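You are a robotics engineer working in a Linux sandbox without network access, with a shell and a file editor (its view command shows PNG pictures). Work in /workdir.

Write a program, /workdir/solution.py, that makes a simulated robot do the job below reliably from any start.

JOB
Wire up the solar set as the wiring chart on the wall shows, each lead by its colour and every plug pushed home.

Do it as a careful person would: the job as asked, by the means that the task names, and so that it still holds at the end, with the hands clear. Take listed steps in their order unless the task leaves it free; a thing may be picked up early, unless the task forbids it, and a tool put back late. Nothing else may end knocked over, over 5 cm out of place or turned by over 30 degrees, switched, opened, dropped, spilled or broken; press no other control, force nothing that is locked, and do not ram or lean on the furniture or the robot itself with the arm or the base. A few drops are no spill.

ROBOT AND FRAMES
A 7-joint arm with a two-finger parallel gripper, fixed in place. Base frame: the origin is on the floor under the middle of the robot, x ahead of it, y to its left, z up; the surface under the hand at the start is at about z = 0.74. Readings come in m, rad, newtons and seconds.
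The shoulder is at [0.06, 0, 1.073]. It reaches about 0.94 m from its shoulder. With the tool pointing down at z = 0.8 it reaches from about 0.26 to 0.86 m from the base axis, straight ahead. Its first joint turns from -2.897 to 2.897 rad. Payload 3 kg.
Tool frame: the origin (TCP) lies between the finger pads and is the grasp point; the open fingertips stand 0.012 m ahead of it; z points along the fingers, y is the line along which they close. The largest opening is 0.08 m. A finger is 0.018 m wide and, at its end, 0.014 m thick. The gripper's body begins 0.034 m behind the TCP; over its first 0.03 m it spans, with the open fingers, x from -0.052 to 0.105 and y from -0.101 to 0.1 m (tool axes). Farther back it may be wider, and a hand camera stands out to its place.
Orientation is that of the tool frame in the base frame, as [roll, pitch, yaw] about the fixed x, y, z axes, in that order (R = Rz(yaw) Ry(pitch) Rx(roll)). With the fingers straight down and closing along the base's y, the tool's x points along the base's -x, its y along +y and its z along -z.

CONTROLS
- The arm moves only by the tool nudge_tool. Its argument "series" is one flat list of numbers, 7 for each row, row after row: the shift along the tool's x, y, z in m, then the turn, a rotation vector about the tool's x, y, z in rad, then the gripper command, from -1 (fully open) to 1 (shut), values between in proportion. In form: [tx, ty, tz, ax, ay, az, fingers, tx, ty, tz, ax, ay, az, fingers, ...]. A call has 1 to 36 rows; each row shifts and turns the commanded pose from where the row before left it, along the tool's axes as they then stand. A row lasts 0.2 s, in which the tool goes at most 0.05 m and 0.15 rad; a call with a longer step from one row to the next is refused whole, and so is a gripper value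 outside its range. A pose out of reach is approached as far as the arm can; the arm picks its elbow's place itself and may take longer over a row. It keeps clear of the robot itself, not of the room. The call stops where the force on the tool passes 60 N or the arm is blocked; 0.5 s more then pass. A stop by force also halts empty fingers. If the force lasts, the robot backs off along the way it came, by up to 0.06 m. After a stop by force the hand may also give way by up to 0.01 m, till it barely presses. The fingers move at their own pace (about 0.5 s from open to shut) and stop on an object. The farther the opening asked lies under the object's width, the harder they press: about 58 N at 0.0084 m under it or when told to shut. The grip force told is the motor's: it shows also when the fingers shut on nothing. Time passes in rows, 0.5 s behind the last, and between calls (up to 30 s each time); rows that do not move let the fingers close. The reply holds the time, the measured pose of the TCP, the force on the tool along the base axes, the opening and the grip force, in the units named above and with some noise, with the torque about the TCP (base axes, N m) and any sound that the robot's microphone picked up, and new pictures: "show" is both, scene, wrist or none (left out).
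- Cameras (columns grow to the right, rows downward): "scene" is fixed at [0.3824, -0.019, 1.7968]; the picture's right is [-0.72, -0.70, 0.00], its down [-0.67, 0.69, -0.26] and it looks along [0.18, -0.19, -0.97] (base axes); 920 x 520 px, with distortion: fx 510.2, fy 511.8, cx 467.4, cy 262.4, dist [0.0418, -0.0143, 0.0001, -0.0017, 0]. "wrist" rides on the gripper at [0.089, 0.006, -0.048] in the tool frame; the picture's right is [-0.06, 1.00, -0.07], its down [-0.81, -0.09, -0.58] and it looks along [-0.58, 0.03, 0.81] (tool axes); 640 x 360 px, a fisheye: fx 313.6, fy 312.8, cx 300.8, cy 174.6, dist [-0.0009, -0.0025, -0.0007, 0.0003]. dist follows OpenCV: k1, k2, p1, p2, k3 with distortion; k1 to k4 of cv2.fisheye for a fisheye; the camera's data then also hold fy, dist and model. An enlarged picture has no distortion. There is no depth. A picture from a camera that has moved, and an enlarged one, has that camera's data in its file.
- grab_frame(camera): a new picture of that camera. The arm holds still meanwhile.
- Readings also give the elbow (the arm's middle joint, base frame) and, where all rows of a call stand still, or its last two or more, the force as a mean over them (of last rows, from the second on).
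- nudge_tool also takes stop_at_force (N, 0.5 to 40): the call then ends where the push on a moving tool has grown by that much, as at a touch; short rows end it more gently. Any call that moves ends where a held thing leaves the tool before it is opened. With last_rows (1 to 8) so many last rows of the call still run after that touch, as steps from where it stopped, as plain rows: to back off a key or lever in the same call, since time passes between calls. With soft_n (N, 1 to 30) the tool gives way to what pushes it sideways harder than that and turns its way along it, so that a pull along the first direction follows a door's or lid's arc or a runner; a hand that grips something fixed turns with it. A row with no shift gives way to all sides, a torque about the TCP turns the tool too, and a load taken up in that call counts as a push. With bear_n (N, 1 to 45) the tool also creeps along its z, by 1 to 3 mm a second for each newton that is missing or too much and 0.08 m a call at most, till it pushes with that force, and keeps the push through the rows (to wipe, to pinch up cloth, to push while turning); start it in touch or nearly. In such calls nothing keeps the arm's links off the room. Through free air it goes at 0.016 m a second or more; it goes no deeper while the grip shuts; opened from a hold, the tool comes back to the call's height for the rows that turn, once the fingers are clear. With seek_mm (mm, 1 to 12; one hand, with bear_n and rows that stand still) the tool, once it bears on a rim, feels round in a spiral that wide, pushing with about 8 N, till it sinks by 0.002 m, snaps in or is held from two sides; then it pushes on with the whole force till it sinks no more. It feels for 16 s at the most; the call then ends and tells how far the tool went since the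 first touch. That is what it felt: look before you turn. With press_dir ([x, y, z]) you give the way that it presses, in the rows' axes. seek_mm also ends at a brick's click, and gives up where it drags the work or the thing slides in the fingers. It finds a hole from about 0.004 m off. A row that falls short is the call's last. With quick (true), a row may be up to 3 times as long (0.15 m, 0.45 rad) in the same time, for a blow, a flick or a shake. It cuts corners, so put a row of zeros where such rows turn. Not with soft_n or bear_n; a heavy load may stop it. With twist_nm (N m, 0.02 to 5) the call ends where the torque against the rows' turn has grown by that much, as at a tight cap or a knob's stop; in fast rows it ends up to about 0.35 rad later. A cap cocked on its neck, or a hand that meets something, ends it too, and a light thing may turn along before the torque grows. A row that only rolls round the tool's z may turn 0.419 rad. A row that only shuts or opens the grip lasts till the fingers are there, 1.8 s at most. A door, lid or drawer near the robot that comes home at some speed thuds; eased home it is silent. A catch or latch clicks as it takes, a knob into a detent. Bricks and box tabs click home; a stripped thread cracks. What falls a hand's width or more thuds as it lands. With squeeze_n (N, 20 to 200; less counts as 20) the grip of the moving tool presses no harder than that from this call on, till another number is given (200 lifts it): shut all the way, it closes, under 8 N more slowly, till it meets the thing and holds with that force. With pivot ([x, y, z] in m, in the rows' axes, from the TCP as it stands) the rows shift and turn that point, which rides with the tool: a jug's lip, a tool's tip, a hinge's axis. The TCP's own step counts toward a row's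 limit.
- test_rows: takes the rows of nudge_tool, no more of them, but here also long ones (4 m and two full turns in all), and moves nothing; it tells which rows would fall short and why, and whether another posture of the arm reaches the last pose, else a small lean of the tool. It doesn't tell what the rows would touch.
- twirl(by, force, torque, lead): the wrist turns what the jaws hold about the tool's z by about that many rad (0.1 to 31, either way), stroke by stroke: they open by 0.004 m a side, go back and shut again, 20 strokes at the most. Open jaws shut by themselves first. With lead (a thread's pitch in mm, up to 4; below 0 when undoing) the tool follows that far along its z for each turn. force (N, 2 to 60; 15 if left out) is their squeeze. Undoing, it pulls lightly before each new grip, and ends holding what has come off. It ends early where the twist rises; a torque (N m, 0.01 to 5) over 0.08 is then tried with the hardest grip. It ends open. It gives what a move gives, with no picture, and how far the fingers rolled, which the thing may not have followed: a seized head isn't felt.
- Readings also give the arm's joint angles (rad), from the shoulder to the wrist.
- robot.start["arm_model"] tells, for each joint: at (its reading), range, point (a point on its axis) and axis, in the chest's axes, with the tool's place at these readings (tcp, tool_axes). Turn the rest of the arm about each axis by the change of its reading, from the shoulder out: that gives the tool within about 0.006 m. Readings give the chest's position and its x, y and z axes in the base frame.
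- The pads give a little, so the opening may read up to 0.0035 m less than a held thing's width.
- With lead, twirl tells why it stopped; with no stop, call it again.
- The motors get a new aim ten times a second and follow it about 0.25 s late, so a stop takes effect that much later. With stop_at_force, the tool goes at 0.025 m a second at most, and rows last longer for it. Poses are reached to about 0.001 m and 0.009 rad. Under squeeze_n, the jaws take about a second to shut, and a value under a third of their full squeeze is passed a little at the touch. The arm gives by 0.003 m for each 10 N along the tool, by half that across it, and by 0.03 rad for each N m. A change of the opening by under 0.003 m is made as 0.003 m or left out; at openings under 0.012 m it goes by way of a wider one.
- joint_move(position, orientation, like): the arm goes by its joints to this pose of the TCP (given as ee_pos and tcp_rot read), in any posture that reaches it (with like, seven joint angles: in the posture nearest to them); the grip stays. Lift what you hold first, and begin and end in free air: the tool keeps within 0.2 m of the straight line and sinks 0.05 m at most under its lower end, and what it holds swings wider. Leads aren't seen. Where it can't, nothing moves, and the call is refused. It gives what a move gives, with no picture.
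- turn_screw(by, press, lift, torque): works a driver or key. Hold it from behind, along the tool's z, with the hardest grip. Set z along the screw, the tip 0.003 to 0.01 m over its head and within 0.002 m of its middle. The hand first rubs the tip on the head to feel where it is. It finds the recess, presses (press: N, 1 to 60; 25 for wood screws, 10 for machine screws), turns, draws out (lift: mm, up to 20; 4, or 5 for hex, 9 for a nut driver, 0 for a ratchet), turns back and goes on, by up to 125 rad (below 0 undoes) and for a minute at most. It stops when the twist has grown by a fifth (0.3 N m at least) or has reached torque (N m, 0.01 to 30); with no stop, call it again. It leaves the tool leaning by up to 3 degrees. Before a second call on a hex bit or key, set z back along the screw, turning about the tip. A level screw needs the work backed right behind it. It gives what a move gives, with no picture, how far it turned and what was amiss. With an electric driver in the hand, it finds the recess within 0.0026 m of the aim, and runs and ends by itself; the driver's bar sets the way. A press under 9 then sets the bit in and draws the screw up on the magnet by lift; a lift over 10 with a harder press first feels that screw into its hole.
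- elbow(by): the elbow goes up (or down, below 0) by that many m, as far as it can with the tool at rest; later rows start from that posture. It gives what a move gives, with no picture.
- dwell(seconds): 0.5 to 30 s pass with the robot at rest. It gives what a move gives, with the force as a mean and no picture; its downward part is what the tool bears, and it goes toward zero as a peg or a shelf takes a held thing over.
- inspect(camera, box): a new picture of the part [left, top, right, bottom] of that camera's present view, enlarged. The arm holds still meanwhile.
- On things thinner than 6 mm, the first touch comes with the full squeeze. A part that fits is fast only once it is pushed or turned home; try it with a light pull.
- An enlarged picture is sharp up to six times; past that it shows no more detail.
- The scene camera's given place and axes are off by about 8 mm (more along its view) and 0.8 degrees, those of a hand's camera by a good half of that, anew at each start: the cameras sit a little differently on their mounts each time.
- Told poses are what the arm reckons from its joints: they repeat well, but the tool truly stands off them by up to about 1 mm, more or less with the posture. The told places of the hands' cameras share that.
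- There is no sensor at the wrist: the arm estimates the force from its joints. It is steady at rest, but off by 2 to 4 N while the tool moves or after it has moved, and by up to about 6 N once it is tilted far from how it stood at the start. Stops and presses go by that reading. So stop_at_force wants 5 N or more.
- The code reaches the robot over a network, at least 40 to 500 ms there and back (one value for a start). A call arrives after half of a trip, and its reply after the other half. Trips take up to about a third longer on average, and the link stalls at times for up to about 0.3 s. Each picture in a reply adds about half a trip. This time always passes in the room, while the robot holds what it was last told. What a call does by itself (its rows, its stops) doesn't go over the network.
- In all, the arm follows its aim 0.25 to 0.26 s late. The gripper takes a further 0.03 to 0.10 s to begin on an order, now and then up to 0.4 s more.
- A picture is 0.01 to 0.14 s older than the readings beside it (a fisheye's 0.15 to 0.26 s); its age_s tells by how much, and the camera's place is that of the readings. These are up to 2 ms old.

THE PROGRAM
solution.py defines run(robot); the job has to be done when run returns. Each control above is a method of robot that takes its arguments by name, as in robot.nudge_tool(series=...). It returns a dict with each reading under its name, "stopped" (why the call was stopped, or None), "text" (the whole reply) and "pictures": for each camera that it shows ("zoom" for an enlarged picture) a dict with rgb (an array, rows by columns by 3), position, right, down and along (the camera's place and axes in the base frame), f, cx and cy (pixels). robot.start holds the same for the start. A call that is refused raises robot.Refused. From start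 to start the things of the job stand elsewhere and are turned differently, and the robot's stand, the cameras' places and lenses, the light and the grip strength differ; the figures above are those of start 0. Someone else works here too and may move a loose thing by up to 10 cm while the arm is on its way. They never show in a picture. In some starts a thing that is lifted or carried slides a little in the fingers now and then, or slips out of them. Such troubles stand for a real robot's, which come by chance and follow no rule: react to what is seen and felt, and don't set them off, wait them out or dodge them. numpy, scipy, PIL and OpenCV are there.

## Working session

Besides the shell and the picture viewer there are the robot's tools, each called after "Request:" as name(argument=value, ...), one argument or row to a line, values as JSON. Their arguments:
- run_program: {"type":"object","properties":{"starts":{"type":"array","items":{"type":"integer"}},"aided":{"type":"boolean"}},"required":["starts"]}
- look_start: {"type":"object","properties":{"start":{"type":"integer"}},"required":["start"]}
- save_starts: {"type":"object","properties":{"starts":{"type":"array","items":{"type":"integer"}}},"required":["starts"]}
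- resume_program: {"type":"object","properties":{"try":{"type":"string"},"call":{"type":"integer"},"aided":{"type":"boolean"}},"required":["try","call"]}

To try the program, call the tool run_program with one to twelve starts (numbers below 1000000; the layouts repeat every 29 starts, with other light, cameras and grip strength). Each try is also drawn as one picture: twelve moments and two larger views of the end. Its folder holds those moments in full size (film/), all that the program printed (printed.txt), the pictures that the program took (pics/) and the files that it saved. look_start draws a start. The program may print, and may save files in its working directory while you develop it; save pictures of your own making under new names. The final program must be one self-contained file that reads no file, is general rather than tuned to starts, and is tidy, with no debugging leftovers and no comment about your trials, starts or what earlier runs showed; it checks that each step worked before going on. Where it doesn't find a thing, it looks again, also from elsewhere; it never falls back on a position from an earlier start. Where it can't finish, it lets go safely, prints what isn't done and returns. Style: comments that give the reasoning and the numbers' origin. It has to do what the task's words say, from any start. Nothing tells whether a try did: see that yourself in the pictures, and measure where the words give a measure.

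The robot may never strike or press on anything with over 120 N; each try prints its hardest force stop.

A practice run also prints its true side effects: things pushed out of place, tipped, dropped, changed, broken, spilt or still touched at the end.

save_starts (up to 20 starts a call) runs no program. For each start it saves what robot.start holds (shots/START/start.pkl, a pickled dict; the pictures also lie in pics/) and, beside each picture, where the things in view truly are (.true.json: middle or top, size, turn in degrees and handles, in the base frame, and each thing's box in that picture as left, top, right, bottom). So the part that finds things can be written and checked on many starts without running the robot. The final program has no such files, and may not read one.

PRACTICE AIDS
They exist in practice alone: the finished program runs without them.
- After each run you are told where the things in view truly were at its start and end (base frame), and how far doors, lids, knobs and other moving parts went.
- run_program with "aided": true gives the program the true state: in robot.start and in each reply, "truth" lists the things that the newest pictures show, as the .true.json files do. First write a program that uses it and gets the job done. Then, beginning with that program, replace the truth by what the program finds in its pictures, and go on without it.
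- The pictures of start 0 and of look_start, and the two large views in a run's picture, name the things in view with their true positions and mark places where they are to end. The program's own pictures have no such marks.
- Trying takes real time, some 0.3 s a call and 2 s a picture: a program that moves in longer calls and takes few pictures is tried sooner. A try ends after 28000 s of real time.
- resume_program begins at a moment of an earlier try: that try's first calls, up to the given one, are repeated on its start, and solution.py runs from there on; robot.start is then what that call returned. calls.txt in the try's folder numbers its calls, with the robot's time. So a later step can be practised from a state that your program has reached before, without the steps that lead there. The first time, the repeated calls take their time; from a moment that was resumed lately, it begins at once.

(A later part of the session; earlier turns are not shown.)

Request:
resume_program(
  try="041_start280",
  call=284,
)

```text
start 280: the program ran to its end; ended at 543 s after 55 calls; force stops 0; side effects: none; picture: runs/049_start280/film.png
truly, at the start (base frame, m): yellow lead middle [0.314, 0.447, 0.739]; yellow plug middle [0.303, 0.698, 0.743], turned -21.0 degrees; yellow plug middle [0.469, 0.379, 0.743], turned -35.0 degrees; red lead middle [0.568, 0.097, 0.723]; red plug middle [0.768, 0.086, 0.743], turned -40.0 degrees; red plug middle [0.522, 0.292, 0.744], turned -40.0 degrees; white lead middle [0.625, 0.149, 0.739]; white plug middle [0.616, 0.292, 0.743], turned -39.0 degrees; white plug middle [0.753, 0.1, 0.743], turned -60.0 degrees; green lead middle [0.357, 0.463, 0.739]; green plug middle [0.472, 0.456, 0.743],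 turned -38.0 degrees; green plug middle [0.351, 0.6, 0.743], turned -35.0 degrees
truly, at the end (base frame, m): yellow lead middle [0.366, 0.478, 0.752]; yellow plug middle [0.369, 0.665, 0.781], turned -47.0 degrees; yellow plug middle [0.551, 0.48, 0.779], turned -47.0 degrees; red lead middle [0.635, 0.197, 0.753]; red plug middle [0.825, 0.187, 0.781], turned -47.0 degrees; red plug middle [0.647, 0.376, 0.779], turned -47.0 degrees; white lead middle [0.631, 0.131, 0.739]; white plug middle [0.641, 0.26, 0.743], turned -53.0 degrees; white plug middle [0.753, 0.101, 0.743], turned -51.0 degrees; green lead middle [0.331, 0.479, 0.739]; green plug middle [0.448, 0.458, 0.743], turned -46.0 degrees; green plug middle [0.351, 0.6, 0.743], turned -58.0 degrees
{0, 2, 5, 7}
```

```bash
cd /workdir; grep -A6 "== k1 " runs/049_start280/trace.txt | cut -c1-900
```

```text
== k1 t=469 Y.Y..R.. out [-1, 0, 1] g(-76,297,-9,0.17) g(-103,127,1,0.14) r(-114,-292,17,0.14) w(-100,-149,-7,0.12) w(-128,-341,-11,0.20)
plug_in red [-0.1146 -0.2921] 17 -> 7
  close [(array([-0. ,  0.9]), -5, 0.06)]
  grip [ 0.1 -0.5 -0.9] open -1.1 roll 0 [-0.024, 0.833, 0.26, 1.82, 0.782, 0.241, -1.588]
    push snap 45 [ 2.1  0.2 -1.3] -10.1:0/1 -7.8:1/1 -5.6:0/1 -4.9:3/2 -4.4:5/2 -3.9:11/3 -3.9:13/2 -3.7:16/1 -3.1:20/2 -3.0:25/2 -2.4:29/3 -2.4:28/2 -2.2:34/2 -1.3:38/3 -1.2:37/1 -1.1:44/3 -1.1:45/3 2.1:35/2@1

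== k5 t=542 Y.Y..R.R out [-1, 0, 1, -1] g(-76,297,-10,0.16) g(-103,127,1,0.14) w(-100,-149,-8,0.12) w(-128,-340,-5,0.17)
```

```bash
cd /workdir; ls runs | tail -5; cat runs/047_start1166/trace.txt | cut -c1-700 | tail -12; diff dev/src_v6/60_job.py dev/src/60_job.py | grep -v '#DEV' | cut -c1-160
```

```text
045_start1166
046_start1166
047_start1166
048_start607
049_start280
== k2 t=2585 Y.Y?.R.R out [0, 2, -28, 0, -1] g(-112,194,18,0.06) g(-206,-65,-45,0.08) w(-101,105,-15,0.06)

== k3 t=2591 Y.Y?.R.R out [-1, 1, -28, 0, 0] g(-112,195,19,0.17) g(-206,-64,-43,0.11) w(-111,-98,-28,0.06)

== k4 t=2591 Y.Y..R.R out [-1, 1, 0, 0] g(-112,195,19,0.17) g(-206,-64,-43,0.11) w(-101,107,-22,0.14) w(-111,-98,-28,0.06)
plug_in white [-0.1014  0.1073] -23 -> 1
  close [(array([-0.3, -1.1]), 7, 0.05)]
  grip [-0.5 -3.6 -0.1] open -0.8 roll 0 [1.063, 0.763, -0.487, 2.25, -0.625, -0.365, 0.888]
    push snap 50 [ 2.   0.7 -4.3] -9.8:0/0 -7.9:0/0 -6.0:0/0 -5.6:5/1 -4.6:9/1 -4.6:15/1 -4.6:21/2 -4.3:27/2 -4.3:30/2 -4.1:36/2 -3.5:40/2 -3.4:41/2 -3.4:44/1 -3.3:44/1 -3.3:47/0 -3.2:43/0@1 -3.2:44/0@2 -2.1:47/1@3 -1.6:50/1@4 -1.9:44/0@5 -2.2:47/0@6 -2.2:45/0@7 -1.3:45/0@8 -0.5:48/6@9 -0.1:48/3@10 0.2:44/3@11 0.5:44/1@12 2.0:40/0@13

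== k8 t=2682 YWY..R.R out [-1, 3, 2, 0, -1] g(-111,195,19,0.12) g(-206,-64,-43,0.06) w(-117,-100,-63,0.06)
tug white end [-0.117 -0.101] index 7 spot [-0.13  -0.069] goal [-0.14 -0.01] [-45. -45.  10.  10.] avoid [] height 0.08
9a10,11
> GRIP_ABOVE = 0.011  # so far the TCP is then above the plug's axis
> DRAG_HEIGHT = 0.032  # the fingertips pass over lying plugs
19a22,24
> # A widening round of pitch and yaw. Pitched forward by over 2.5 degrees, the hand would meet the device.
> ROCKING = [(-3, 0), (-3, 3), (0, 3), (2.5, 0), (0, -3), (-3, -3), (-6, 0), (-5, 5), (0, 6), (2.5, 3), (2.5, -3),
>            (0, -6), (-5, -5), (0, 0)]
175,176c180,182
<     def fingers_fit(plan, colour, pose, spare, span=FINGER_SPAN):
<         """Whether the open fingers come down on bare bench, with no other lead between them."""
---
>     def fingers_fit(plan, colour, pose, spare, span=FINGER_SPAN, curled=False):
>         """Whether the open fingers come down on bare bench, with no other lead between them.
>         A curl in the lead itself mostly gives way to them."""
181,182c187,189
<         return not any(plan.read(mask, points[abs(across) > OPEN / 2 + 0.002] if other == colour else points).any()
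<                        for other, mask in plan.masks.items())
---
>         if any(plan.read(mask, points).any() for other, mask in plan.masks.items() if other != colour):
>             return False
>         return curled or not plan.read(plan.masks[colour], points[abs(across) > OPEN / 2 + 0.002]).any()
193c200
<     def home_pose(self, number, roll, back=0.0, above=0.011):
---
>     def home_pose(self, number, roll, back=0.0, above=GRIP_ABOVE):
211c218,219
<         if not self.fingers_fit(plan, colour, grip, spare):
---
>         tugs = sum(c == colour for c, _ in self.drawn_to)  # two straighten a lead, unless it has curled
>         if not self.fingers_fit(plan, colour, grip, spare, curled=tugs > 2):
242a251,256
>     def lies_flat(self, colour, start, goal):
>         """Whether no other lead hangs in the air between two places."""
>         track = np.linspace(start, goal, 40)
>         crossings = track[self.free_space(colour, track) < 0.01]
>         return not any((self.shade(n, crossings) > 0).any() for n, other in self.filled.items() if other != colour)
> 
334,336c348,350
<                 # A hidden end that is lifted may climb onto a device, so it is drawn low where the way is free.
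<                 low = end.heading is None and self.free_space(colour, np.linspace(grip[0], goal[0], 40)).min() > 0.01
<                 height = 0.03 if low else CARRY_HEIGHT
---
>                 # Lifted, a hidden end may climb onto a device, and a long one may fall over and twist the lead.
>                 low = (end.heading is None or index >= 12) and self.lies_flat(colour, grip[0], goal[0])
>                 height = DRAG_HEIGHT if low else CARRY_HEIGHT
513c527
<     def push(self, home):
---
>     def push(self, home, axes):
515a530
>         A plug that withstands the full push sits askew in the fingers, and is rocked about its pin.
518,520c533,535
<         step = 0.002 * AHEAD
<         unloaded = hand.lean(step * (hand.place[0] < home[0] - PIN_LENGTH))
<         depths, full = [], 0
---
>         step, spin = 0.002 * AHEAD, np.eye(3)
>         unloaded = hand.lean(step * (hand.place[0] < home[0] - PIN_LENGTH), axes)
>         depths, rocked = [], 0
522,523c537,538
<         while len(depths) < 30 and full < 3 and "snap" not in hand.heard:
<             force = hand.lean(step) - unloaded
---
>         while len(depths) < 45 and "snap" not in hand.heard:  # thrice the steps to the full push
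>             force = hand.lean(step, spin @ axes) - unloaded
525,526c540,541
<             if depth > 0.006:  # the plug slides in the fingers
---
>             if depth > 0.006 or rocked == len(ROCKING):  # past home, the plug only slides in the fingers
530d544
<                 full += load > FULL_PUSH
534c548
<                 advance = 0.002 if np.linalg.norm(sideways) < 3 else 0.0007  # slower while the pin binds
---
>                 advance = 0.002 if np.linalg.norm(sideways) < 3 and load < FULL_PUSH - 5 else 0.0007
535a550,553
>             if load > FULL_PUSH or rocked:
>                 before, spin = spin, turn(np.array([0, *ROCKING[rocked]]) * DEG)
>                 step = step + (spin - before) @ [-GRIP_BACK, 0, GRIP_ABOVE]
>                 rocked += 1
546c564
<             if self.push(home):
---
>             if self.push(home, axes):
562c580
<             self.push(home)
---
>             self.push(home, axes)
```

```bash
cd /workdir/dev; cp -r src src_v7; sh final.sh; python3 lint.py; awk 'length>120' ../solution.py | wc -l; grep -n -i "trace\|keep(\|DEV\b\|_notes" ../solution.py; sed -n '/^# -* the bench/,/^# -* the job/p' ../solution.py | head -5; cat src/30_bench.py src/40_sight.py src/50_room.py | grep -v '#DEV'
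```

```text
1396 ../solution.py
unused def run
undefined set()
0
478:CORD_STEP = 0.005  # between the points of a traced cord
1001:        # The traced line cuts loops short, but each lead is at least 0.2 m longer than its sockets are apart.
# ---------------------------------------------------------------- the bench

# The set at its nominal size, measured in calibrated wrist pictures. Its eight sockets stand in
# one line and are numbered from the left.
SOCKET_NAMES = ["the panel", "the lamp", "the controller's PANEL", "the controller's LAMP",


# ---------------------------------------------------------------- the bench

# The set at its nominal size, measured in calibrated wrist pictures. Its eight sockets stand in
# one line and are numbered from the left.
SOCKET_NAMES = ["the panel", "the lamp", "the controller's PANEL", "the controller's LAMP",
                "the controller's FAN", "the controller's BATTERY", "the fan", "the battery"]
SOCKET_PITCH = 0.044
SOCKET_Y = np.array([0.33, 0.175, *(SOCKET_PITCH * np.array([1.5, 0.5, -0.5, -1.5])), -0.175, -0.33])
SOCKET_HEIGHT = 0.04
RING_RADIUS = 0.0091  # the white ring round each socket


def spot_bench(view, height):
    """Finds the controller's blue top with the battery's red top beside it, for a bench of
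    that height. Gives the bench frame's origin and heading, or None."""
    step = 0.005
    x, y = np.meshgrid(np.arange(-1.1, 1.2, step), np.arange(-1.15, 1.15, step))
    tops = view.colours(np.dstack([x, y, np.full_like(x, height + 0.1)]))  # both are 0.1 m tall
    hue, saturation, value = cv2.split(cv2.cvtColor(tops / 255, cv2.COLOR_RGB2HSV))
    blue = np.float32((hue > 185) & (hue < 260) & (saturation > 0.3) & (value > 0.15))
    red = np.float32(((hue > 315) | (hue < 30)) & (saturation > 0.58) & (value > 0.2))
    dx, dy = np.meshgrid(*[np.arange(-26, 27) * step] * 2)
    best = -np.inf, None, None
    for heading in np.arange(-180, 180, 3) * DEG:
        ahead, left = level(heading), level(heading + np.pi / 2)
        deep, wide = dx * ahead[0] + dy * ahead[1], dx * left[0] + dy * left[1]

        def match(mask, width, depth):
            outside = np.maximum(abs(wide) - width / 2, abs(deep) - depth / 2)
            top = outside < 0
            border = (outside > 0.01) & (outside < 0.035) & (deep > -depth / 2)  # the front may show
            return cv2.filter2D(mask, -1, np.float32(top / top.sum() - border / border.sum()))

        offset = SOCKET_Y[-1] * left / step
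        score = match(blue, 0.18, 0.055) + ndimage.shift(match(red, 0.15, 0.065), -offset[1::-1], order=0)
        at = np.unravel_index(score.argmax(), score.shape)
        if score[at] > best[0]:
            best = score[at], np.array([x[at], y[at], height]) - 0.028 * ahead, heading
    return best[1:] if best[0] > 1.2 else None  # one top alone scores 1 at most


def find_rings(view):
    """Where the sight lines to the sockets' rings cross the plane x = 0. Drawn on that plane
    a ring is a true circle, however the camera stands."""
    step, half = 0.001, 13
    y, z = np.meshgrid(np.arange(-0.46, 0.46, step), np.arange(-0.03, 0.11, step))
    grid = np.dstack([0 * y, y, z])
    whiteness = view.colours(grid).min(2)
    distance = np.hypot(*np.meshgrid(*[np.arange(-half, half + 1) * step] * 2))
    radii = RING_RADIUS * np.array([0.78, 0.88, 1.0, 1.12, 1.25])
    scores = np.array([cv2.matchTemplate(
        whiteness, cv2.GaussianBlur(np.float32((distance > 0.38 * r) & (distance < r)), (0, 0), 0.7),
        cv2.TM_CCOEFF_NORMED) for r in radii])
    best = scores.max(0)
    angles = np.linspace(0, 2 * np.pi, 48, endpoint=False)
    spokes = np.c_[0 * angles, np.cos(angles), np.sin(angles)]
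    harmonics = np.c_[np.ones(48), spokes[:, 1:], np.cos(2 * angles), np.sin(2 * angles)]
    rings = []
    for i, j in np.argwhere((best > 0.65) & (best == ndimage.maximum_filter(best, 15))):
        centre, radius = grid[i + half, j + half], radii[scores[:, i, j].argmax()]
        for _ in range(3):
            along = np.linspace(0.7, 1.25, 45) * radius
            fall = -np.gradient(view.colours(centre + spokes[:, None] * along[:, None]).mean(2), axis=1)
            weight = np.maximum(fall - 0.5 * fall.max(1, keepdims=True), 0) + 1e-9
            rim = weight @ along / weight.sum(1)
            fit = np.linalg.lstsq(harmonics, rim, rcond=None)[0]
            radius, centre = fit[0], centre + [0, fit[1], fit[2]]
        # Letters and half-hidden rings are not this round; very slanting views are not exact.
        if np.std(harmonics @ fit - rim) < 0.0003 and unit(centre - view.place)[0] > 0.5:
            rings.append(centre)
    return np.array(rings).reshape(-1, 3)


def name_rings(view, rings):
    """Tells which socket each ring belongs to: {socket number: ring}. A rough bench frame shifts,
    stretches and tapers the row of rings, so the likeliest such change is searched for."""
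    if len(rings) < 4:
        return {}
    rings = rings[abs(rings[:, 2] - np.median(rings[:, 2])) < 0.025]
    aside = rings[:, 1] - view.place[1]
    changes = np.array(list(itertools.product(
        np.arange(-0.06, 0.061, 0.004), np.arange(-0.2, 0.21, 0.02), np.arange(-0.3, 0.31, 0.1))))
    moved = rings[:, 1] + changes @ np.array([aside ** 0, aside, aside ** 2])
    miss = abs(moved[:, :, None] - SOCKET_Y)
    cost = (np.minimum(miss.min(2) / 0.012, 1) ** 2).sum(1) + ((changes / [0.08, 0.4, 0.8]) ** 2).sum(1)
    named = {int(row.argmin()): ring for row, ring in zip(miss[cost.argmin()], rings) if row.min() < 0.012}
    return named if len(named) >= 4 else {}


def adjust(sightings):
    """Solves for the sockets' places and the camera's mounting error together.
    Gives both, and by how much each sight line misses its socket."""
    numbers, places, lines, tools = (np.array(column) for column in zip(*sightings))
    nominal = np.c_[0 * SOCKET_Y, SOCKET_Y, np.full(8, SOCKET_HEIGHT)].ravel()

    def misses(x):
        to_socket = x[6:].reshape(8, 3)[numbers] - places - tools @ x[:3]
        return np.cross(to_socket, Rotation.from_rotvec(tools @ x[3:6]).apply(lines))

    def residuals(x):
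        # Each term is scaled by its spread: a sight line, the mount's shift and turn, the rough frame.
        return np.r_[misses(x).ravel() / 0.0003, x[:3] / 0.008, x[3:6] / 0.008, (x[6:] - nominal) / 0.1]

    x = least_squares(residuals, np.r_[np.zeros(6), nominal], x_scale=0.001, loss="soft_l1").x
    return x[6:].reshape(8, 3), x[:6], np.linalg.norm(misses(x), axis=1)


def survey(hand):
    """Sights the sockets with the hand turned in many ways, which also calibrates its camera.
    Puts the bench frame on them, and gives their places and the set's size against the nominal."""
    # x, y, z, heading, tilt, roll; the hand stays 0.06 m short of the devices, thrice the rough frame's error.
    stations = [(-0.18, 0, 0.18, 0, 5, 0), (-0.15, 0.1, 0.17, 30, 0, 0), (-0.13, 0.29, 0.14, 0, 5, 0),
                (-0.15, 0.22, 0.15, -30, 5, 0), (-0.15, 0.05, 0.17, 0, 0, 22), (-0.11, 0, 0.09, 0, 14, 0),
                (-0.15, -0.16, 0.15, 35, 10, 0), (-0.15, -0.12, 0.15, -35, 10, 0),
                (-0.15, -0.2, 0.15, 0, 15, -22), (-0.1, -0.28, 0.09, 0, 22, 0)]
    sightings = []
    for aside in (0, 0.03, -0.03):  # a second round from elsewhere if the fingers hid too much
        for x, y, z, *angles in stations:
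            if hand.move((np.array([x, y + aside, z]), attitude(*np.array(angles) * DEG)), speed=0.15):
                hand.rest()
                view = hand.look()
                sightings += [(number, view.place, unit(ring - view.place), hand.axes)
                              for number, ring in name_rings(view, find_rings(view)).items()]
        if len(sightings) < 24:
            continue
        sockets, mount_error, misses = adjust(sightings)
        seen = np.bincount([s[0] for s, miss in zip(sightings, misses) if miss < 0.001], minlength=8)
        if seen.min() >= 2:
            middle = sockets[2:6].mean(0)
            size = np.linalg.norm(sockets[2] - sockets[5]) / (3 * SOCKET_PITCH)
            origin = middle - size * SOCKET_HEIGHT * UP
            heading = -np.arctan(np.polyfit(sockets[:, 1], sockets[:, 0], 1)[0])
            hand.mount_error = mount_error
            hand.shift_frame(origin, heading)
            return (sockets - origin) @ turn(heading * UP), size
    raise Setback("the sockets were not found")


# ---------------------------------------------------------------- the chart and the leads, by sight

# Range of hue (degrees) and least saturation, once the light's cast is taken out.
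HUES = {"yellow": (28, 72, 0.46), "green": (85, 175, 0.26), "red": (-35, 20, 0.38)}
COLOURS = [*HUES, "white"]
DEVICE_SOCKETS, CONTROLLER_SOCKETS = [0, 1, 6, 7], [2, 3, 4, 5]
BENCH_FRONT, BENCH_SIDE = -0.268, 0.465  # the x of the bench top's front edge, and its half width

# A plug at its nominal size: a square body with the pin ahead and a tapering boot behind.
PLUG_WIDTH, PLUG_LENGTH, PIN_LENGTH, BOOT_LENGTH = 0.013, 0.03, 0.008, 0.011
CORD_WIDTH = 0.0045
CORD_STEP = 0.005  # between the points of a traced cord


def colour_masks(relative):
    """Which pixels have each lead's colour, given their ratio to a neutral background."""
    hue, saturation, value = cv2.split(cv2.cvtColor(np.float32(relative), cv2.COLOR_RGB2HSV))
    masks = {colour: ((hue - low) % 360 < high - low) & (saturation * np.minimum(2.2 * value, 1) > least)
             for colour, (low, high, least) in HUES.items()}
    # White is 1.2 to 1.9 times as bright as the bench. Its edge is cut at a quarter of the contrast,
    # and is sharp, which that of a patch of light is not.
    excess = relative.mean(2) - 1
    bright = (saturation < 0.28) & (excess > np.maximum(0.09, 0.25 * ndimage.maximum_filter(excess, 7)))
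    parts, count = ndimage.label(bright)
    rims = parts * ~ndimage.binary_erosion(bright)
    sharpness = ndimage.median(ndimage.morphological_gradient(np.maximum(excess, -0.02), 5), rims, np.arange(count + 1))
    masks["white"] = bright & (sharpness > 0.15)[parts]
    return masks


def chart_wiring(view):
    """The two sockets that the chart joins by each colour, or None if it is not plain to read.
    The chart hangs 0.18 m behind the sockets; its lines are read where they leave the devices'
    boxes and where they enter the controller's."""
    y, z = np.meshgrid(np.arange(-0.2, 0.2, 0.001), np.arange(0.222, 0.32, 0.001))
    sheet = view.colours(np.dstack([np.full_like(y, 0.18), y, z]))
    masks = colour_masks(sheet / (np.median(sheet, (0, 1)) + 1))
    wiring = {colour: [] for colour in COLOURS}
    for sockets, pitch, height in ((DEVICE_SOCKETS, 0.105, 0.3), (CONTROLLER_SOCKETS, 0.064, 0.234)):
        windows = [(abs(y - column * pitch) < 0.02) & (abs(z - height) < 0.012) for column in (1.5, 0.5, -0.5, -1.5)]
        # A line fills a fifth of its window; the white one is the one that leaves it blank.
        found = [next((c for c in HUES if masks[c][window].mean() > 0.06), "white") for window in windows]
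        if len(set(found)) < 4:
            return None
        for colour, socket in zip(found, sockets):
            wiring[colour].append(socket)
    return {colour: sorted(sockets) for colour, sockets in wiring.items()}


def read_chart(hand):
    for place in ((-0.2, 0, 0.42), (-0.15, 0.08, 0.4), (-0.15, -0.08, 0.45)):
        if hand.move((np.array(place), attitude(0, 30 * DEG))):
            hand.rest()
            wiring = chart_wiring(hand.zoom(np.array([[0.18, y, z] for y in (-0.25, 0.25) for z in (0.15, 0.4)])))
            if wiring:
                return wiring
    raise Setback("the wiring chart could not be read")


@dataclass(eq=False)
class End:
    """A loose end of a lead: the middle of its plug's body and where the pin points. If the plug
    is not to be seen, the place is where the lead goes out of sight, and there is no heading."""
    place: np.ndarray
    heading: float = None
    misfit: float = None


class Plan:
    """Pictures taken from one place, redrawn as a map at the height of a lying plug's axis."""

    def __init__(self, views, size, low, high, step):
        self.size, self.step, self.eye = size, step, views[0].place
        x, y = np.mgrid[low[0]:high[0]:step, low[1]:high[1]:step]
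        self.grid = np.dstack([x, y, np.full_like(x, size * PLUG_WIDTH / 2)])
        # The map ends under the sockets' white rings, and short of the frame that shows at the bench's corners.
        far = self.onto_map(np.array([0, 0, size * (SOCKET_HEIGHT - RING_RADIUS) - 0.002]))[0]
        margins = np.array([view.margin(self.grid) for view in views])
        side = BENCH_SIDE - np.where(x < BENCH_FRONT + 0.004, 0.025, 0.01)
        self.seen = (margins.max(0) > 1) & (x < far) & (abs(y) < side)
        bare = self.seen & (x > BENCH_FRONT + 0.005) & (x < -0.008)
        self.relative = np.zeros_like(self.grid)
        for number, view in enumerate(views):
            colours = cv2.GaussianBlur(view.colours(self.grid), (0, 0), 0.0005 / step)
            part, sample = margins.argmax(0) == number, bare & (margins[number] > 1)
            if sample.any():
                self.relative[part] = (colours / self.background(colours, sample))[part]
        self.masks = {colour: self.seen & ndimage.binary_opening(mask, np.ones((round(0.002 / step),) * 2))
                      for colour, mask in colour_masks(self.relative).items()}

    def background(self, colours, sample):
        """The bench top's own colour, shadows included: the median over 0.06 m, in which leads are few."""
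        stride = round(0.004 / self.step)
        tint = colours / (np.median(colours[sample], 0) + 1)
        sample = sample & (tint.min(2) > 0.8 * tint.max(2))
        thinned = np.where(sample[..., None], colours, np.nan)[::stride, ::stride]
        padded = np.pad(thinned, ((7, 7), (7, 7), (0, 0)), constant_values=np.nan)
        windows = np.lib.stride_tricks.sliding_window_view(padded, (15, 15), (0, 1))[::2, ::2]
        known = sample[::2 * stride, ::2 * stride]
        median = np.ones((*known.shape, 3), np.float32)
        median[known] = np.nanmedian(windows[known], (2, 3))
        nearest = ndimage.distance_transform_edt(~known, return_distances=False, return_indices=True)
        return cv2.resize(median[tuple(nearest)], colours.shape[1::-1]) + 0.1

    def onto_map(self, points):
        """Where points at any height appear on the map."""
        return self.eye + (points - self.eye) * (self.grid[0, 0, 2] - self.eye[2]) / (points[..., 2:] - self.eye[2])

    def read(self, layer, points):
        cells = (self.onto_map(points) - self.grid[0, 0])[..., :2] / self.step
        return ndimage.map_coordinates(layer, np.moveaxis(cells, -1, 0), float, order=0, mode="nearest")

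    def socket_colour(self, socket):
        """The colour of the plug that sticks in a socket, or None. Another cord may lie across it."""
        top = socket + self.size * np.array([[x, y, PLUG_WIDTH / 2] for x in np.linspace(-0.024, -0.014, 6)
                                             for y in np.linspace(-0.004, 0.004, 9)])
        shares = {colour: self.read(mask, top).mean() for colour, mask in self.masks.items()}
        return max(shares, key=shares.get) if sum(shares.values()) > 0.7 else None

    def outline(self, colour, points, middle, heading):
        """About how far the points lie outside the outline of a plug and the start of its cord.
        Seen at a slant, the top is drawn away from the camera and the underside towards it."""
        half_width, half_length = self.size * PLUG_WIDTH / 2, self.size * PLUG_LENGTH / 2
        axes = turn(heading * UP)[:2, :2]
        slant = (middle - self.eye[:2]) @ axes / (self.eye[2] - half_width) + 1e-9
        # The rounded edges cut a fifth off that, and a white plug's flanks are as dim as the bench.
        top, bottom = half_width * np.array([0.8, 0.4 if colour == "white" else -0.8])
        along, across = ((points - middle) @ axes - slant * (top + bottom) / 2).T
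        smear, normal = abs(slant) * (top - bottom) / 2, unit(slant[::-1] * [1, -1])
        body = np.max([abs(along) - half_length - smear[0], abs(across) - half_width - smear[1],
                       abs(along * normal[0] + across * normal[1]) - abs(normal) @ [half_length, half_width]], 0)
        radius = np.interp(-along - half_length, [0, self.size * BOOT_LENGTH], [0.65 * half_width, CORD_WIDTH / 2])
        return np.minimum(body, np.maximum(abs(across) - radius * np.hypot(1, slant[1]), along))

    def fit_plug(self, colour, guess):
        """Fits the outline to the colour's mask. Other leads may lie on top, so their pixels don't count."""
        hidden = ~self.seen | np.any([mask for other, mask in self.masks.items() if other != colour], 0)
        fit = np.r_[guess[:2], 0.0]
        for headings in (np.arange(0, 360, 10) * DEG, None):
            near = (np.linalg.norm(self.grid[..., :2] - fit[:2], axis=2) < 0.028) & ~hidden
            points, mask = self.grid[near][:, :2], self.masks[colour][near]

            def misses(x):
                return 0.5 - 0.5 * np.tanh(self.outline(colour, points, x[:2], x[2]) / self.step) - mask

            if headings is None:
                starts = [fit]
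            else:
                heading = min(headings, key=lambda h: np.sum(misses(np.r_[fit[:2], h]) ** 2))
                starts = [np.r_[fit[:2], heading + flip] for flip in (0, np.pi)]
            best = min((least_squares(misses, x, x_scale=[0.001, 0.001, 0.1], max_nfev=25) for x in starts),
                       key=lambda result: result.cost)
            fit = best.x
        # The misfit is a share of the body's area, taken close to the axis, as its own cord may run alongside.
        corridor = abs((points - fit[:2]) @ level(fit[2] + np.pi / 2)[:2]) < 0.011
        misfit = np.sum(best.fun[corridor] ** 2) * self.step ** 2 / (PLUG_WIDTH * PLUG_LENGTH)
        return End(np.r_[fit[:2], self.grid[0, 0, 2]], wrap(fit[2]), misfit)

    def plugs(self, colour):
        """The plugs of one colour, best fit first: they are where the mask is twice as thick as a cord."""
        depth = ndimage.distance_transform_edt(self.masks[colour]) * self.step
        thick, count = ndimage.label(depth > 0.004)
        cores = [(thick == n) & (depth > 0.75 * depth[thick == n].max()) for n in range(1, count + 1)]
        found = []
        for plug in sorted((self.fit_plug(colour, self.grid[core].mean(0)) for core in cores), key=lambda p: p.misfit):
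            # Two cords side by side are as thick, but leave over a third of the outline empty.
            if (plug.misfit < 0.33 and self.read(self.seen, plug.place[None]).all()
                    and all(np.linalg.norm(plug.place - other.place) > 0.01 for other in found)):
                found.append(plug)
        return found

    def covered(self, colour, plug):
        """Whether another lead lies across a plug's nose, and would be carried along. It has to show
        on both sides, as the shiny pin may pass for white."""
        to_tip = self.size * (PLUG_LENGTH / 2 + PIN_LENGTH) * level(plug.heading)
        nose = plug.place + 0.005 * UP + np.linspace(0, to_tip, 24)
        aside = 0.004 * level(plug.heading + np.pi / 2)
        return any(self.read(mask, nose + aside).any() and self.read(mask, nose - aside).any()
                   for other, mask in self.masks.items() if other != colour)

    def sticks_out(self, colour, socket):
        """How far short of home a socket's plug is, by the rear of its body."""
        length = self.size * PLUG_LENGTH
        plug = self.fit_plug(colour, self.onto_map(socket - length / 2 * AHEAD))
        return self.onto_map(socket - length * AHEAD)[0] - (plug.place[0] - length / 2)

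    def cord(self, colour, start=None, end=None):
        """The line along a lead. An end that is not given is as far as the lead shows."""
        stride = round(0.002 / self.step)
        points = self.grid[::stride, ::stride][self.masks[colour][::stride, ::stride]]
        if len(points) < 20:
            return None
        tree = cKDTree(points)
        # Hops of up to 0.04 m pass under other leads; their steep price keeps the line on the mask elsewhere.
        hops = tree.sparse_distance_matrix(tree, 0.04, output_type="coo_matrix").tocsr()
        hops.data *= 1 + np.minimum(hops.data / 0.004, 3)
        parts = csgraph.connected_components(hops)[1]
        main = np.flatnonzero(parts == np.bincount(parts).argmax())

        def farthest(first):
            return main[csgraph.dijkstra(hops, indices=first)[main].argmax()]

        def nearest(point):
            return main[np.linalg.norm(points[main] - point, axis=1).argmin()]

        first = farthest(main[0]) if start is None else nearest(start)
        route = [farthest(first) if end is None else nearest(end)]
        before = csgraph.dijkstra(hops, indices=first, return_predecessors=True)[1]
        while route[-1] != first:
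            route.append(before[route[-1]])
        line = np.array([points[near].mean(0) for near in tree.query_ball_point(points[route[::-1]], 0.007)])
        length = np.r_[0, np.linalg.norm(np.diff(line, axis=0), axis=1).cumsum()]
        if length[-1] < 0.03:
            return None
        return np.array([np.interp(np.arange(0, length[-1], CORD_STEP), length, column) for column in line.T]).T


# ---------------------------------------------------------------- room for the hand

def box_points(x, y, z):
    """Points at most 12 mm apart on the faces of a box, given by its three ranges."""
    ticks = [np.linspace(low, high, int(np.ceil(abs(high - low) / 0.012)) + 1) for low, high in (x, y, z)]
    points = np.array(list(itertools.product(*ticks)))
    return points[((points == points[0]) | (points == points[-1])).any(1)]


OPEN = 0.024  # the opening for all grips: 5 mm to spare on either side of a plug
# The hand in tool axes: fingers, body, the block on its front, camera, flange and wrist.
HULL = np.concatenate([box_points(*box) for box in (
    ((-0.009, 0.009), (-0.026, 0.026), (-0.01, 0.012)), ((-0.01, 0.01), (-0.039, 0.039), (-0.034, -0.012)),
    ((-0.022, 0.022), (-0.104, 0.104), (-0.06, -0.034)), ((-0.03, 0.03), (-0.104, 0.104), (-0.11, -0.06)),
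    ((-0.052, -0.03), (-0.018, 0.018), (-0.082, -0.046)), ((0.07, 0.105), (-0.018, 0.018), (-0.085, -0.05)),
    ((-0.044, 0.044), (-0.09, 0.044), (-0.155, -0.11)), ((-0.06, 0.06), (-0.06, 0.06), (-0.3, -0.155)))])

# The devices at their nominal size, as boxes standing on the bench: the sockets that they are
# centred on, then front, back, half width and top.
DEVICES = [([0], 0, 0.04, 0.034, 0.067), ([0], 0.05, 0.17, 0.095, 0.26), ([1], 0, 0.062, 0.031, 0.135),
           ([3, 4], 0, 0.07, 0.094, 0.112), ([6], 0, 0.062, 0.031, 0.067), ([6], 0.004, 0.06, 0.051, 0.175),
           ([7], -0.001, 0.07, 0.078, 0.102)]


class Room:
    """What the hand has to keep clear of, as boxes in the bench frame."""

    def __init__(self, sockets, size, filled):
        boxes = [([0.16, -1, -1], [1, 1, 1])]  # the wall
        # Other people's things stand on the tables to either side.
        boxes += [([-0.4, BENCH_SIDE + 0.02, -1], [1, 1, 0.32]), ([-0.4, -1, -1], [1, -BENCH_SIDE - 0.015, 0.32])]
        for numbers, *shape in DEVICES:
            front, back, half_width, top = size * np.array(shape)
            y = sockets[numbers, 1].mean()
            boxes.append(([front, y - half_width, -1], [back, y + half_width, top]))
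        # A plug in its socket counts with the first centimetre of its cord; the rest gives way.
        boxes += [(sockets[n] - [0.052, 0.007, 1], sockets[n] + [0, 0.007, 0.005]) for n in filled]
        self.low, self.high = np.array(boxes).transpose(1, 0, 2)[:, :, None]

    def clearance(self, place, axes):
        points = place + HULL @ axes.T
        return np.maximum(self.low - points, points - self.high).max(2).min()

    def allows(self, *poses, spare=0.004):
        """Whether the hand stays clear in the poses and on the straight ways between them."""
        for (place, axes), (goal, goal_axes) in zip(poses, poses[1:]):
            spin = turn_vector(axes.T @ goal_axes)
            count = int(np.linalg.norm(goal - place) / 0.02 + np.linalg.norm(spin) / 0.2) + 1
            for share in np.arange(count) / count:
                if self.clearance(place + share * (goal - place), axes @ turn(share * spin)) < spare:
                    return False
        return self.clearance(*poses[-1]) >= spare
```

Request:
run_program(
  starts=[1306,1309,1311,1316,1318,1320,1322,1323,1324,1330,1332,1333],
)

```text
start 1306: the program ran to its end; ended at 877 s after 493 calls; force stops 0; side effects: none; picture: runs/050_start1306/film.png
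truly, at the start (base frame, m): yellow lead middle [0.024, 0.398, 0.745]; yellow plug middle [-0.159, 0.473, 0.75], turned -1.0 degrees; yellow plug middle [0.173, 0.543, 0.75], turned 31.0 degrees; red lead middle [0.387, 0.449, 0.746]; red plug middle [0.552, 0.568, 0.75], turned -1.0 degrees; red plug middle [0.227, 0.576, 0.75], turned -2.0 degrees; white lead middle [0.372, 0.408, 0.748]; white plug middle [0.291, 0.515, 0.75], turned 0.0 degrees; white plug middle [0.485, 0.464, 0.75], turned -19.0 degrees; green lead middle [0.0, 0.472, 0.746]; green plug middle [0.124, 0.493, 0.75], turned -23.0 degrees; green plug middle [-0.081, 0.598, 0.75], turned 1.0 degrees
truly, at the end (base frame, m): yellow lead middle [0.014, 0.485, 0.757]; yellow plug middle [-0.115, 0.612, 0.784], turned 1.0 degrees; yellow plug middle [0.147, 0.619, 0.784], turned 2.0 degrees; red lead middle [0.408, 0.496, 0.758]; red plug middle [0.545, 0.628, 0.784], turned 1.0 degrees; red plug middle [0.283, 0.622, 0.784], turned 1.0 degrees; white lead middle [0.118, 0.531, 0.77]; white plug middle [0.04, 0.615, 0.784], turned 1.0 degrees; white plug middle [0.192, 0.62, 0.784], turned 2.0 degrees; green lead middle [0.315, 0.535, 0.771]; green plug middle [0.39, 0.624, 0.784], turned 2.0 degrees; green plug middle [0.238, 0.621, 0.785], turned 1.0 degrees
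All eight plugs are home.

start 1309: the program ran to its end; ended at 834 s after 537 calls; force stops 0; side effects: none; picture: runs/050_start1309/film.png
truly, at the start (base frame, m): yellow lead middle [0.409, -0.024, 0.72]; yellow plug middle [0.49, 0.154, 0.752], turned -79.0 degrees; yellow plug middle [0.551, -0.158, 0.752], turned -80.0 degrees; red lead middle [0.499, -0.467, 0.74]; red plug middle [0.618, -0.569, 0.752], turned -43.0 degrees; red plug middle [0.595, -0.268, 0.752], turned -54.0 degrees; white lead middle [0.444, -0.301, 0.743]; white plug middle [0.479, -0.218, 0.752], turned -96.0 degrees; white plug middle [0.562, -0.368, 0.752], turned -97.0 degrees; green lead middle [0.589, -0.004, 0.748]; green plug middle [0.684, -0.089, 0.751], turned -77.0 degrees; green plug middle [0.632, 0.133, 0.751], turned -54.0 degrees
truly, at the end (base frame, m): yellow lead middle [0.551, 0.028, 0.76]; yellow plug middle [0.665, 0.171, 0.785], turned -84.0 degrees; yellow plug middle [0.694, -0.092, 0.785], turned -84.0 degrees; red lead middle [0.594, -0.351, 0.759]; red plug middle [0.735, -0.486, 0.785], turned -84.0 degrees; red plug middle [0.708, -0.223, 0.785], turned -84.0 degrees; white lead middle [0.61, -0.074, 0.774]; white plug middle [0.682, 0.016, 0.785], turned -84.0 degrees; white plug middle [0.698, -0.136, 0.785], turned -83.0 degrees; green lead middle [0.626, -0.262, 0.771]; green plug middle [0.72, -0.332, 0.785], turned -84.0 degrees; green plug middle [0.703, -0.179, 0.785], turned -84.0 degrees
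All eight plugs are home.

start 1311: the program ran to its end; ended at 889 s after 494 calls; force stops 0; side effects: none; picture: runs/050_start1311/film.png
truly, at the start (base frame, m): yellow lead middle [0.4, 0.327, 0.739]; yellow plug middle [0.315, 0.492, 0.743], turned -43.0 degrees; yellow plug middle [0.629, 0.332, 0.743], turned -44.0 degrees; red lead middle [0.74, 0.087, 0.739]; red plug middle [0.911, 0.033, 0.743], turned 0.0 degrees; red plug middle [0.684, 0.316, 0.743], turned -29.0 degrees; white lead middle [0.698, 0.163, 0.74]; white plug middle [0.734, 0.275, 0.743], turned -81.0 degrees; white plug middle [0.813, 0.071, 0.743], turned -99.0 degrees; green lead middle [0.447, 0.374, 0.74]; green plug middle [0.565, 0.415, 0.743], turned -29.0 degrees; green plug middle [0.434, 0.468, 0.743], turned -50.0 degrees
truly, at the end (base frame, m): yellow lead middle [0.433, 0.401, 0.75]; yellow plug middle [0.422, 0.588, 0.774], turned -44.0 degrees; yellow plug middle [0.614, 0.402, 0.774], turned -44.0 degrees; red lead middle [0.698, 0.143, 0.749]; red plug middle [0.898, 0.131, 0.775], turned -43.0 degrees; red plug middle [0.703, 0.315, 0.774], turned -45.0 degrees; white lead middle [0.53, 0.364, 0.763]; white plug middle [0.533, 0.48, 0.775], turned -44.0 degrees; white plug middle [0.643, 0.373, 0.776], turned -44.0 degrees; green lead middle [0.668, 0.231, 0.761]; green plug middle [0.786, 0.238, 0.775], turned -44.0 degrees; green plug middle [0.673, 0.344, 0.775], turned -44.0 degrees
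All eight plugs are home.

start 1316: the program ran to its end; ended at 971 s after 571 calls; force stops 0; side effects: none; picture: runs/050_start1316/film.png
truly, at the start (base frame, m): yellow lead middle [0.353, 0.464, 0.748]; yellow plug middle [0.329, 0.602, 0.752], turned -87.0 degrees; yellow plug middle [0.596, 0.361, 0.752], turned -108.0 degrees; red lead middle [0.634, 0.21, 0.749]; red plug middle [0.838, 0.074, 0.752], turned -83.0 degrees; red plug middle [0.618, 0.398, 0.752], turned -101.0 degrees; white lead middle [0.705, 0.174, 0.748]; white plug middle [0.757, 0.29, 0.752], turned -68.0 degrees; white plug middle [0.803, 0.136, 0.752], turned -59.0 degrees; green lead middle [0.447, 0.416, 0.748]; green plug middle [0.517, 0.459, 0.752], turned 17.0 degrees; green plug middle [0.385, 0.542, 0.752], turned -5.0 degrees
truly, at the end (base frame, m): yellow lead middle [0.451, 0.44, 0.76]; yellow plug middle [0.447, 0.631, 0.788], turned -47.0 degrees; yellow plug middle [0.626, 0.444, 0.787], turned -47.0 degrees; red lead middle [0.716, 0.154, 0.759]; red plug middle [0.899, 0.149, 0.787], turned -47.0 degrees; red plug middle [0.723, 0.339, 0.787], turned -47.0 degrees; white lead middle [0.545, 0.402, 0.773]; white plug middle [0.554, 0.518, 0.788], turned -47.0 degrees; white plug middle [0.658, 0.408, 0.787], turned -47.0 degrees; green lead middle [0.677, 0.258, 0.772]; green plug middle [0.793, 0.263, 0.787], turned -47.0 degrees; green plug middle [0.691, 0.374, 0.787], turned -47.0 degrees
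All eight plugs are home.

start 1318: the program ran to its end; ended at 997 s after 575 calls; force stops 0; side effects: none; picture: runs/050_start1318/film.png
truly, at the start (base frame, m): yellow lead middle [0.308, 0.267, 0.721]; yellow plug middle [0.329, 0.463, 0.749], turned -59.0 degrees; yellow plug middle [0.491, 0.188, 0.749], turned -59.0 degrees; red lead middle [0.597, -0.005, 0.743]; red plug middle [0.757, -0.034, 0.748], turned -29.0 degrees; red plug middle [0.633, 0.186, 0.748], turned -58.0 degrees; white lead middle [0.694, 0.032, 0.744]; white plug middle [0.628, 0.154, 0.748], turned -21.0 degrees; white plug middle [0.815, 0.055, 0.748], turned -14.0 degrees; green lead middle [0.428, 0.367, 0.744]; green plug middle [0.506, 0.309, 0.748], turned -45.0 degrees; green plug middle [0.491, 0.495, 0.748], turned -60.0 degrees
truly, at the end (base frame, m): yellow lead middle [0.396, 0.368, 0.756]; yellow plug middle [0.411, 0.551, 0.784], turned -51.0 degrees; yellow plug middle [0.579, 0.352, 0.784], turned -50.0 degrees; red lead middle [0.65, 0.062, 0.756]; red plug middle [0.833, 0.043, 0.783], turned -50.0 degrees; red plug middle [0.668, 0.244, 0.784], turned -51.0 degrees; white lead middle [0.502, 0.311, 0.769]; white plug middle [0.512, 0.432, 0.784], turned -49.0 degrees; white plug middle [0.608, 0.316, 0.784], turned -50.0 degrees; green lead middle [0.617, 0.168, 0.767]; green plug middle [0.734, 0.162, 0.783], turned -50.0 degrees; green plug middle [0.638, 0.28, 0.784], turned -51.0 degrees
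All eight plugs are home.

start 1320: the program ran to its end; ended at 1051 s after 538 calls; force stops 0; side effects: none; picture: runs/050_start1320/film.png
truly, at the start (base frame, m): yellow lead middle [0.091, 0.461, 0.749]; yellow plug middle [-0.09, 0.541, 0.753], turned 17.0 degrees; yellow plug middle [0.228, 0.629, 0.753], turned 1.0 degrees; red lead middle [0.545, 0.446, 0.75]; red plug middle [0.681, 0.59, 0.753], turned 34.0 degrees; red plug middle [0.277, 0.445, 0.753], turned 74.0 degrees; white lead middle [0.411, 0.522, 0.75]; white plug middle [0.344, 0.609, 0.753], turned -20.0 degrees; white plug middle [0.517, 0.597, 0.753], turned -13.0 degrees; green lead middle [0.073, 0.526, 0.75]; green plug middle [0.064, 0.613, 0.753], turned 70.0 degrees; green plug middle [-0.039, 0.551, 0.753], turned 29.0 degrees
truly, at the end (base frame, m): yellow lead middle [0.064, 0.543, 0.76]; yellow plug middle [-0.068, 0.675, 0.786], turned -2.0 degrees; yellow plug middle [0.198, 0.665, 0.786], turned -2.0 degrees; red lead middle [0.441, 0.529, 0.761]; red plug middle [0.592, 0.651, 0.786], turned -2.0 degrees; red plug middle [0.326, 0.659, 0.786], turned -3.0 degrees; white lead middle [0.161, 0.58, 0.773]; white plug middle [0.087, 0.668, 0.786], turned -2.0 degrees; white plug middle [0.241, 0.663, 0.786], turned -1.0 degrees; green lead middle [0.361, 0.574, 0.772]; green plug middle [0.437, 0.657, 0.786], turned -2.0 degrees; green plug middle [0.284, 0.661, 0.786], turned -1.0 degrees
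All eight plugs are home.

start 1322: the program ran to its end; ended at 1165 s after 704 calls; force stops 0; side effects: none; picture: runs/050_start1322/film.png
truly, at the start (base frame, m): yellow lead middle [0.22, 0.482, 0.745]; yellow plug middle [0.264, 0.627, 0.749], turned -104.0 degrees; yellow plug middle [0.412, 0.356, 0.749], turned -88.0 degrees; red lead middle [0.505, 0.103, 0.742]; red plug middle [0.744, 0.072, 0.749], turned -65.0 degrees; red plug middle [0.454, 0.273, 0.749], turned -55.0 degrees; white lead middle [0.533, 0.216, 0.746]; white plug middle [0.587, 0.326, 0.749], turned -90.0 degrees; white plug middle [0.62, 0.157, 0.749], turned -42.0 degrees; green lead middle [0.38, 0.448, 0.746]; green plug middle [0.495, 0.431, 0.749], turned -31.0 degrees; green plug middle [0.368, 0.583, 0.749], turned -39.0 degrees
truly, at the end (base frame, m): yellow lead middle [0.341, 0.429, 0.754]; yellow plug middle [0.331, 0.619, 0.782], turned -45.0 degrees; yellow plug middle [0.518, 0.43, 0.781], turned -45.0 degrees; red lead middle [0.607, 0.156, 0.756]; red plug middle [0.794, 0.148, 0.781], turned -45.0 degrees; red plug middle [0.607, 0.337, 0.782], turned -46.0 degrees; white lead middle [0.444, 0.38, 0.774]; white plug middle [0.44, 0.508, 0.782], turned -44.0 degrees; white plug middle [0.548, 0.398, 0.782], turned -44.0 degrees; green lead middle [0.569, 0.253, 0.768]; green plug middle [0.686, 0.259, 0.782], turned -44.0 degrees; green plug middle [0.577, 0.367, 0.782], turned -45.0 degrees
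All eight plugs are home.

start 1323: the program ran to its end; ended at 1095 s after 597 calls; force stops 0; side effects: none; picture: runs/050_start1323/film.png
truly, at the start (base frame, m): yellow lead middle [0.635, 0.386, 0.744]; yellow plug middle [0.5, 0.447, 0.748], turned -42.0 degrees; yellow plug middle [0.811, 0.355, 0.748], turned 10.0 degrees; red lead middle [0.586, 0.034, 0.74]; red plug middle [0.755, -0.043, 0.748], turned -44.0 degrees; red plug middle [0.549, 0.287, 0.748], turned -16.0 degrees; white lead middle [0.569, 0.196, 0.745]; white plug middle [0.64, 0.314, 0.748], turned -73.0 degrees; white plug middle [0.654, 0.131, 0.748], turned -88.0 degrees; green lead middle [0.396, 0.351, 0.745]; green plug middle [0.499, 0.295, 0.748], turned -58.0 degrees; green plug middle [0.434, 0.482, 0.748], turned -56.0 degrees; camping cup middle [0.097, 0.564, 0.779], turned -45.0 degrees; camping cup middle [0.175, 0.644, 0.779], turned -32.0 degrees; camping cup middle [-0.057, 0.483, 0.779], turned -94.0 degrees; camping bowl middle [0.274, 0.684, 0.767], turned -81.0 degrees
truly, at the end (base frame, m): yellow lead middle [0.456, 0.455, 0.756]; yellow plug middle [0.428, 0.559, 0.78], turned -47.0 degrees; yellow plug middle [0.611, 0.365, 0.781], turned -46.0 degrees; red lead middle [0.696, 0.095, 0.754]; red plug middle [0.882, 0.08, 0.78], turned -46.0 degrees; red plug middle [0.698, 0.273, 0.78], turned -49.0 degrees; white lead middle [0.544, 0.316, 0.77]; white plug middle [0.534, 0.445, 0.78], turned -45.0 degrees; white plug middle [0.639, 0.334, 0.781], turned -46.0 degrees; green lead middle [0.659, 0.189, 0.763]; green plug middle [0.774, 0.192, 0.78], turned -47.0 degrees; green plug middle [0.669, 0.303, 0.78], turned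 -48.0 degrees
All eight plugs are home.

start 1324: the program ran to its end; ended at 988 s after 556 calls; force stops 0; side effects: none; picture: runs/050_start1324/film.png
truly, at the start (base frame, m): yellow lead middle [0.314, 0.447, 0.739]; yellow plug middle [0.302, 0.698, 0.743], turned -20.0 degrees; yellow plug middle [0.469, 0.379, 0.743], turned -35.0 degrees; red lead middle [0.568, 0.097, 0.723]; red plug middle [0.768, 0.086, 0.743], turned -40.0 degrees; red plug middle [0.522, 0.292, 0.744], turned -40.0 degrees; white lead middle [0.625, 0.148, 0.739]; white plug middle [0.617, 0.291, 0.743], turned -39.0 degrees; white plug middle [0.753, 0.101, 0.743], turned -59.0 degrees; green lead middle [0.359, 0.463, 0.739]; green plug middle [0.472, 0.456, 0.743], turned -35.0 degrees; green plug middle [0.351, 0.601, 0.743], turned -32.0 degrees
truly, at the end (base frame, m): yellow lead middle [0.368, 0.481, 0.751]; yellow plug middle [0.37, 0.665, 0.779], turned -47.0 degrees; yellow plug middle [0.55, 0.479, 0.779], turned -46.0 degrees; red lead middle [0.635, 0.202, 0.752]; red plug middle [0.825, 0.188, 0.779], turned -47.0 degrees; red plug middle [0.647, 0.377, 0.779], turned -47.0 degrees; white lead middle [0.465, 0.441, 0.764]; white plug middle [0.479, 0.555, 0.779], turned -47.0 degrees; white plug middle [0.583, 0.445, 0.779], turned -46.0 degrees; green lead middle [0.601, 0.295, 0.767]; green plug middle [0.718, 0.3, 0.779], turned -46.0 degrees; green plug middle [0.614, 0.41, 0.78], turned -47.0 degrees
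All eight plugs are home.

start 1330: the program ran to its end; ended at 1043 s after 670 calls; force stops 0; side effects: none; picture: runs/050_start1330/film.png
truly, at the start (base frame, m): yellow lead middle [0.264, 0.592, 0.741]; yellow plug middle [0.017, 0.734, 0.745], turned 57.0 degrees; yellow plug middle [0.53, 0.579, 0.745], turned -43.0 degrees; red lead middle [0.537, 0.111, 0.741]; red plug middle [0.744, 0.11, 0.745], turned -28.0 degrees; red plug middle [0.429, 0.31, 0.745], turned -37.0 degrees; white lead middle [0.538, 0.133, 0.741]; white plug middle [0.52, 0.23, 0.745], turned -57.0 degrees; white plug middle [0.664, 0.158, 0.745], turned -28.0 degrees; green lead middle [0.276, 0.32, 0.741]; green plug middle [0.412, 0.317, 0.745], turned -50.0 degrees; green plug middle [0.265, 0.421, 0.745], turned -73.0 degrees
truly, at the end (base frame, m): yellow lead middle [0.26, 0.464, 0.755]; yellow plug middle [0.264, 0.645, 0.78], turned -42.0 degrees; yellow plug middle [0.461, 0.473, 0.779], turned -41.0 degrees; red lead middle [0.575, 0.196, 0.752]; red plug middle [0.759, 0.209, 0.78], turned -41.0 degrees; red plug middle [0.564, 0.382, 0.78], turned -42.0 degrees; white lead middle [0.378, 0.43, 0.767]; white plug middle [0.381, 0.544, 0.78], turned -42.0 degrees; white plug middle [0.495, 0.443, 0.781], turned -41.0 degrees; green lead middle [0.531, 0.294, 0.764]; green plug middle [0.643, 0.311, 0.78], turned -41.0 degrees; green plug middle [0.53, 0.413, 0.78], turned -42.0 degrees
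All eight plugs are home.

start 1332: the program ran to its end; ended at 1404 s after 806 calls; force stops 1, the hardest at 107 N; side effects: none; picture: runs/050_start1332/film.png
truly, at the start (base frame, m): yellow lead middle [0.266, 0.352, 0.753]; yellow plug middle [0.138, 0.528, 0.756], turned -6.0 degrees; yellow plug middle [0.444, 0.426, 0.756], turned -11.0 degrees; red lead middle [0.521, 0.047, 0.748]; red plug middle [0.709, -0.025, 0.756], turned -65.0 degrees; red plug middle [0.559, 0.238, 0.756], turned -45.0 degrees; white lead middle [0.499, 0.222, 0.753]; white plug middle [0.536, 0.34, 0.756], turned -66.0 degrees; white plug middle [0.613, 0.172, 0.756], turned -66.0 degrees; green lead middle [0.33, 0.355, 0.754]; green plug middle [0.405, 0.233, 0.756], turned -119.0 degrees; green plug middle [0.412, 0.432, 0.756], turned -106.0 degrees
truly, at the end (base frame, m): yellow lead middle [0.379, 0.398, 0.766]; yellow plug middle [0.303, 0.599, 0.789], turned -44.0 degrees; yellow plug middle [0.488, 0.409, 0.789], turned -43.0 degrees; red lead middle [0.57, 0.19, 0.762]; red plug middle [0.764, 0.128, 0.789], turned -47.0 degrees; red plug middle [0.579, 0.317, 0.789], turned -46.0 degrees; white lead middle [0.43, 0.36, 0.77]; white plug middle [0.412, 0.487, 0.789], turned -42.0 degrees; white plug middle [0.519, 0.379, 0.789], turned -44.0 degrees; green lead middle [0.552, 0.227, 0.772]; green plug middle [0.656, 0.238, 0.789], turned -45.0 degrees; green plug middle [0.549, 0.347, 0.791], turned 1.0 degrees
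All eight plugs are home.

start 1333: the program ran to its end; ended at 1086 s after 649 calls; force stops 0; side effects: none; picture: runs/050_start1333/film.png
truly, at the start (base frame, m): yellow lead middle [0.322, 0.414, 0.74]; yellow plug middle [0.304, 0.601, 0.744], turned -61.0 degrees; yellow plug middle [0.525, 0.362, 0.744], turned -49.0 degrees; red lead middle [0.698, 0.253, 0.742]; red plug middle [0.847, 0.122, 0.744], turned -61.0 degrees; red plug middle [0.801, 0.431, 0.744], turned -80.0 degrees; white lead middle [0.63, 0.19, 0.74]; white plug middle [0.69, 0.311, 0.744], turned -80.0 degrees; white plug middle [0.717, 0.12, 0.744], turned -67.0 degrees; green lead middle [0.373, 0.411, 0.74]; green plug middle [0.493, 0.438, 0.744], turned -24.0 degrees; green plug middle [0.298, 0.532, 0.744], turned -4.0 degrees
truly, at the end (base frame, m): yellow lead middle [0.37, 0.448, 0.75]; yellow plug middle [0.365, 0.634, 0.774], turned -45.0 degrees; yellow plug middle [0.555, 0.443, 0.775], turned -45.0 degrees; red lead middle [0.626, 0.193, 0.752]; red plug middle [0.833, 0.168, 0.774], turned -45.0 degrees; red plug middle [0.642, 0.357, 0.774], turned -46.0 degrees; white lead middle [0.471, 0.404, 0.761]; white plug middle [0.474, 0.523, 0.774], turned -44.0 degrees; white plug middle [0.584, 0.414, 0.775], turned -45.0 degrees; green lead middle [0.608, 0.27, 0.762]; green plug middle [0.723, 0.277, 0.775], turned -44.0 degrees; green plug middle [0.612, 0.385, 0.774], turned -45.0 degrees
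All eight plugs are home.
```

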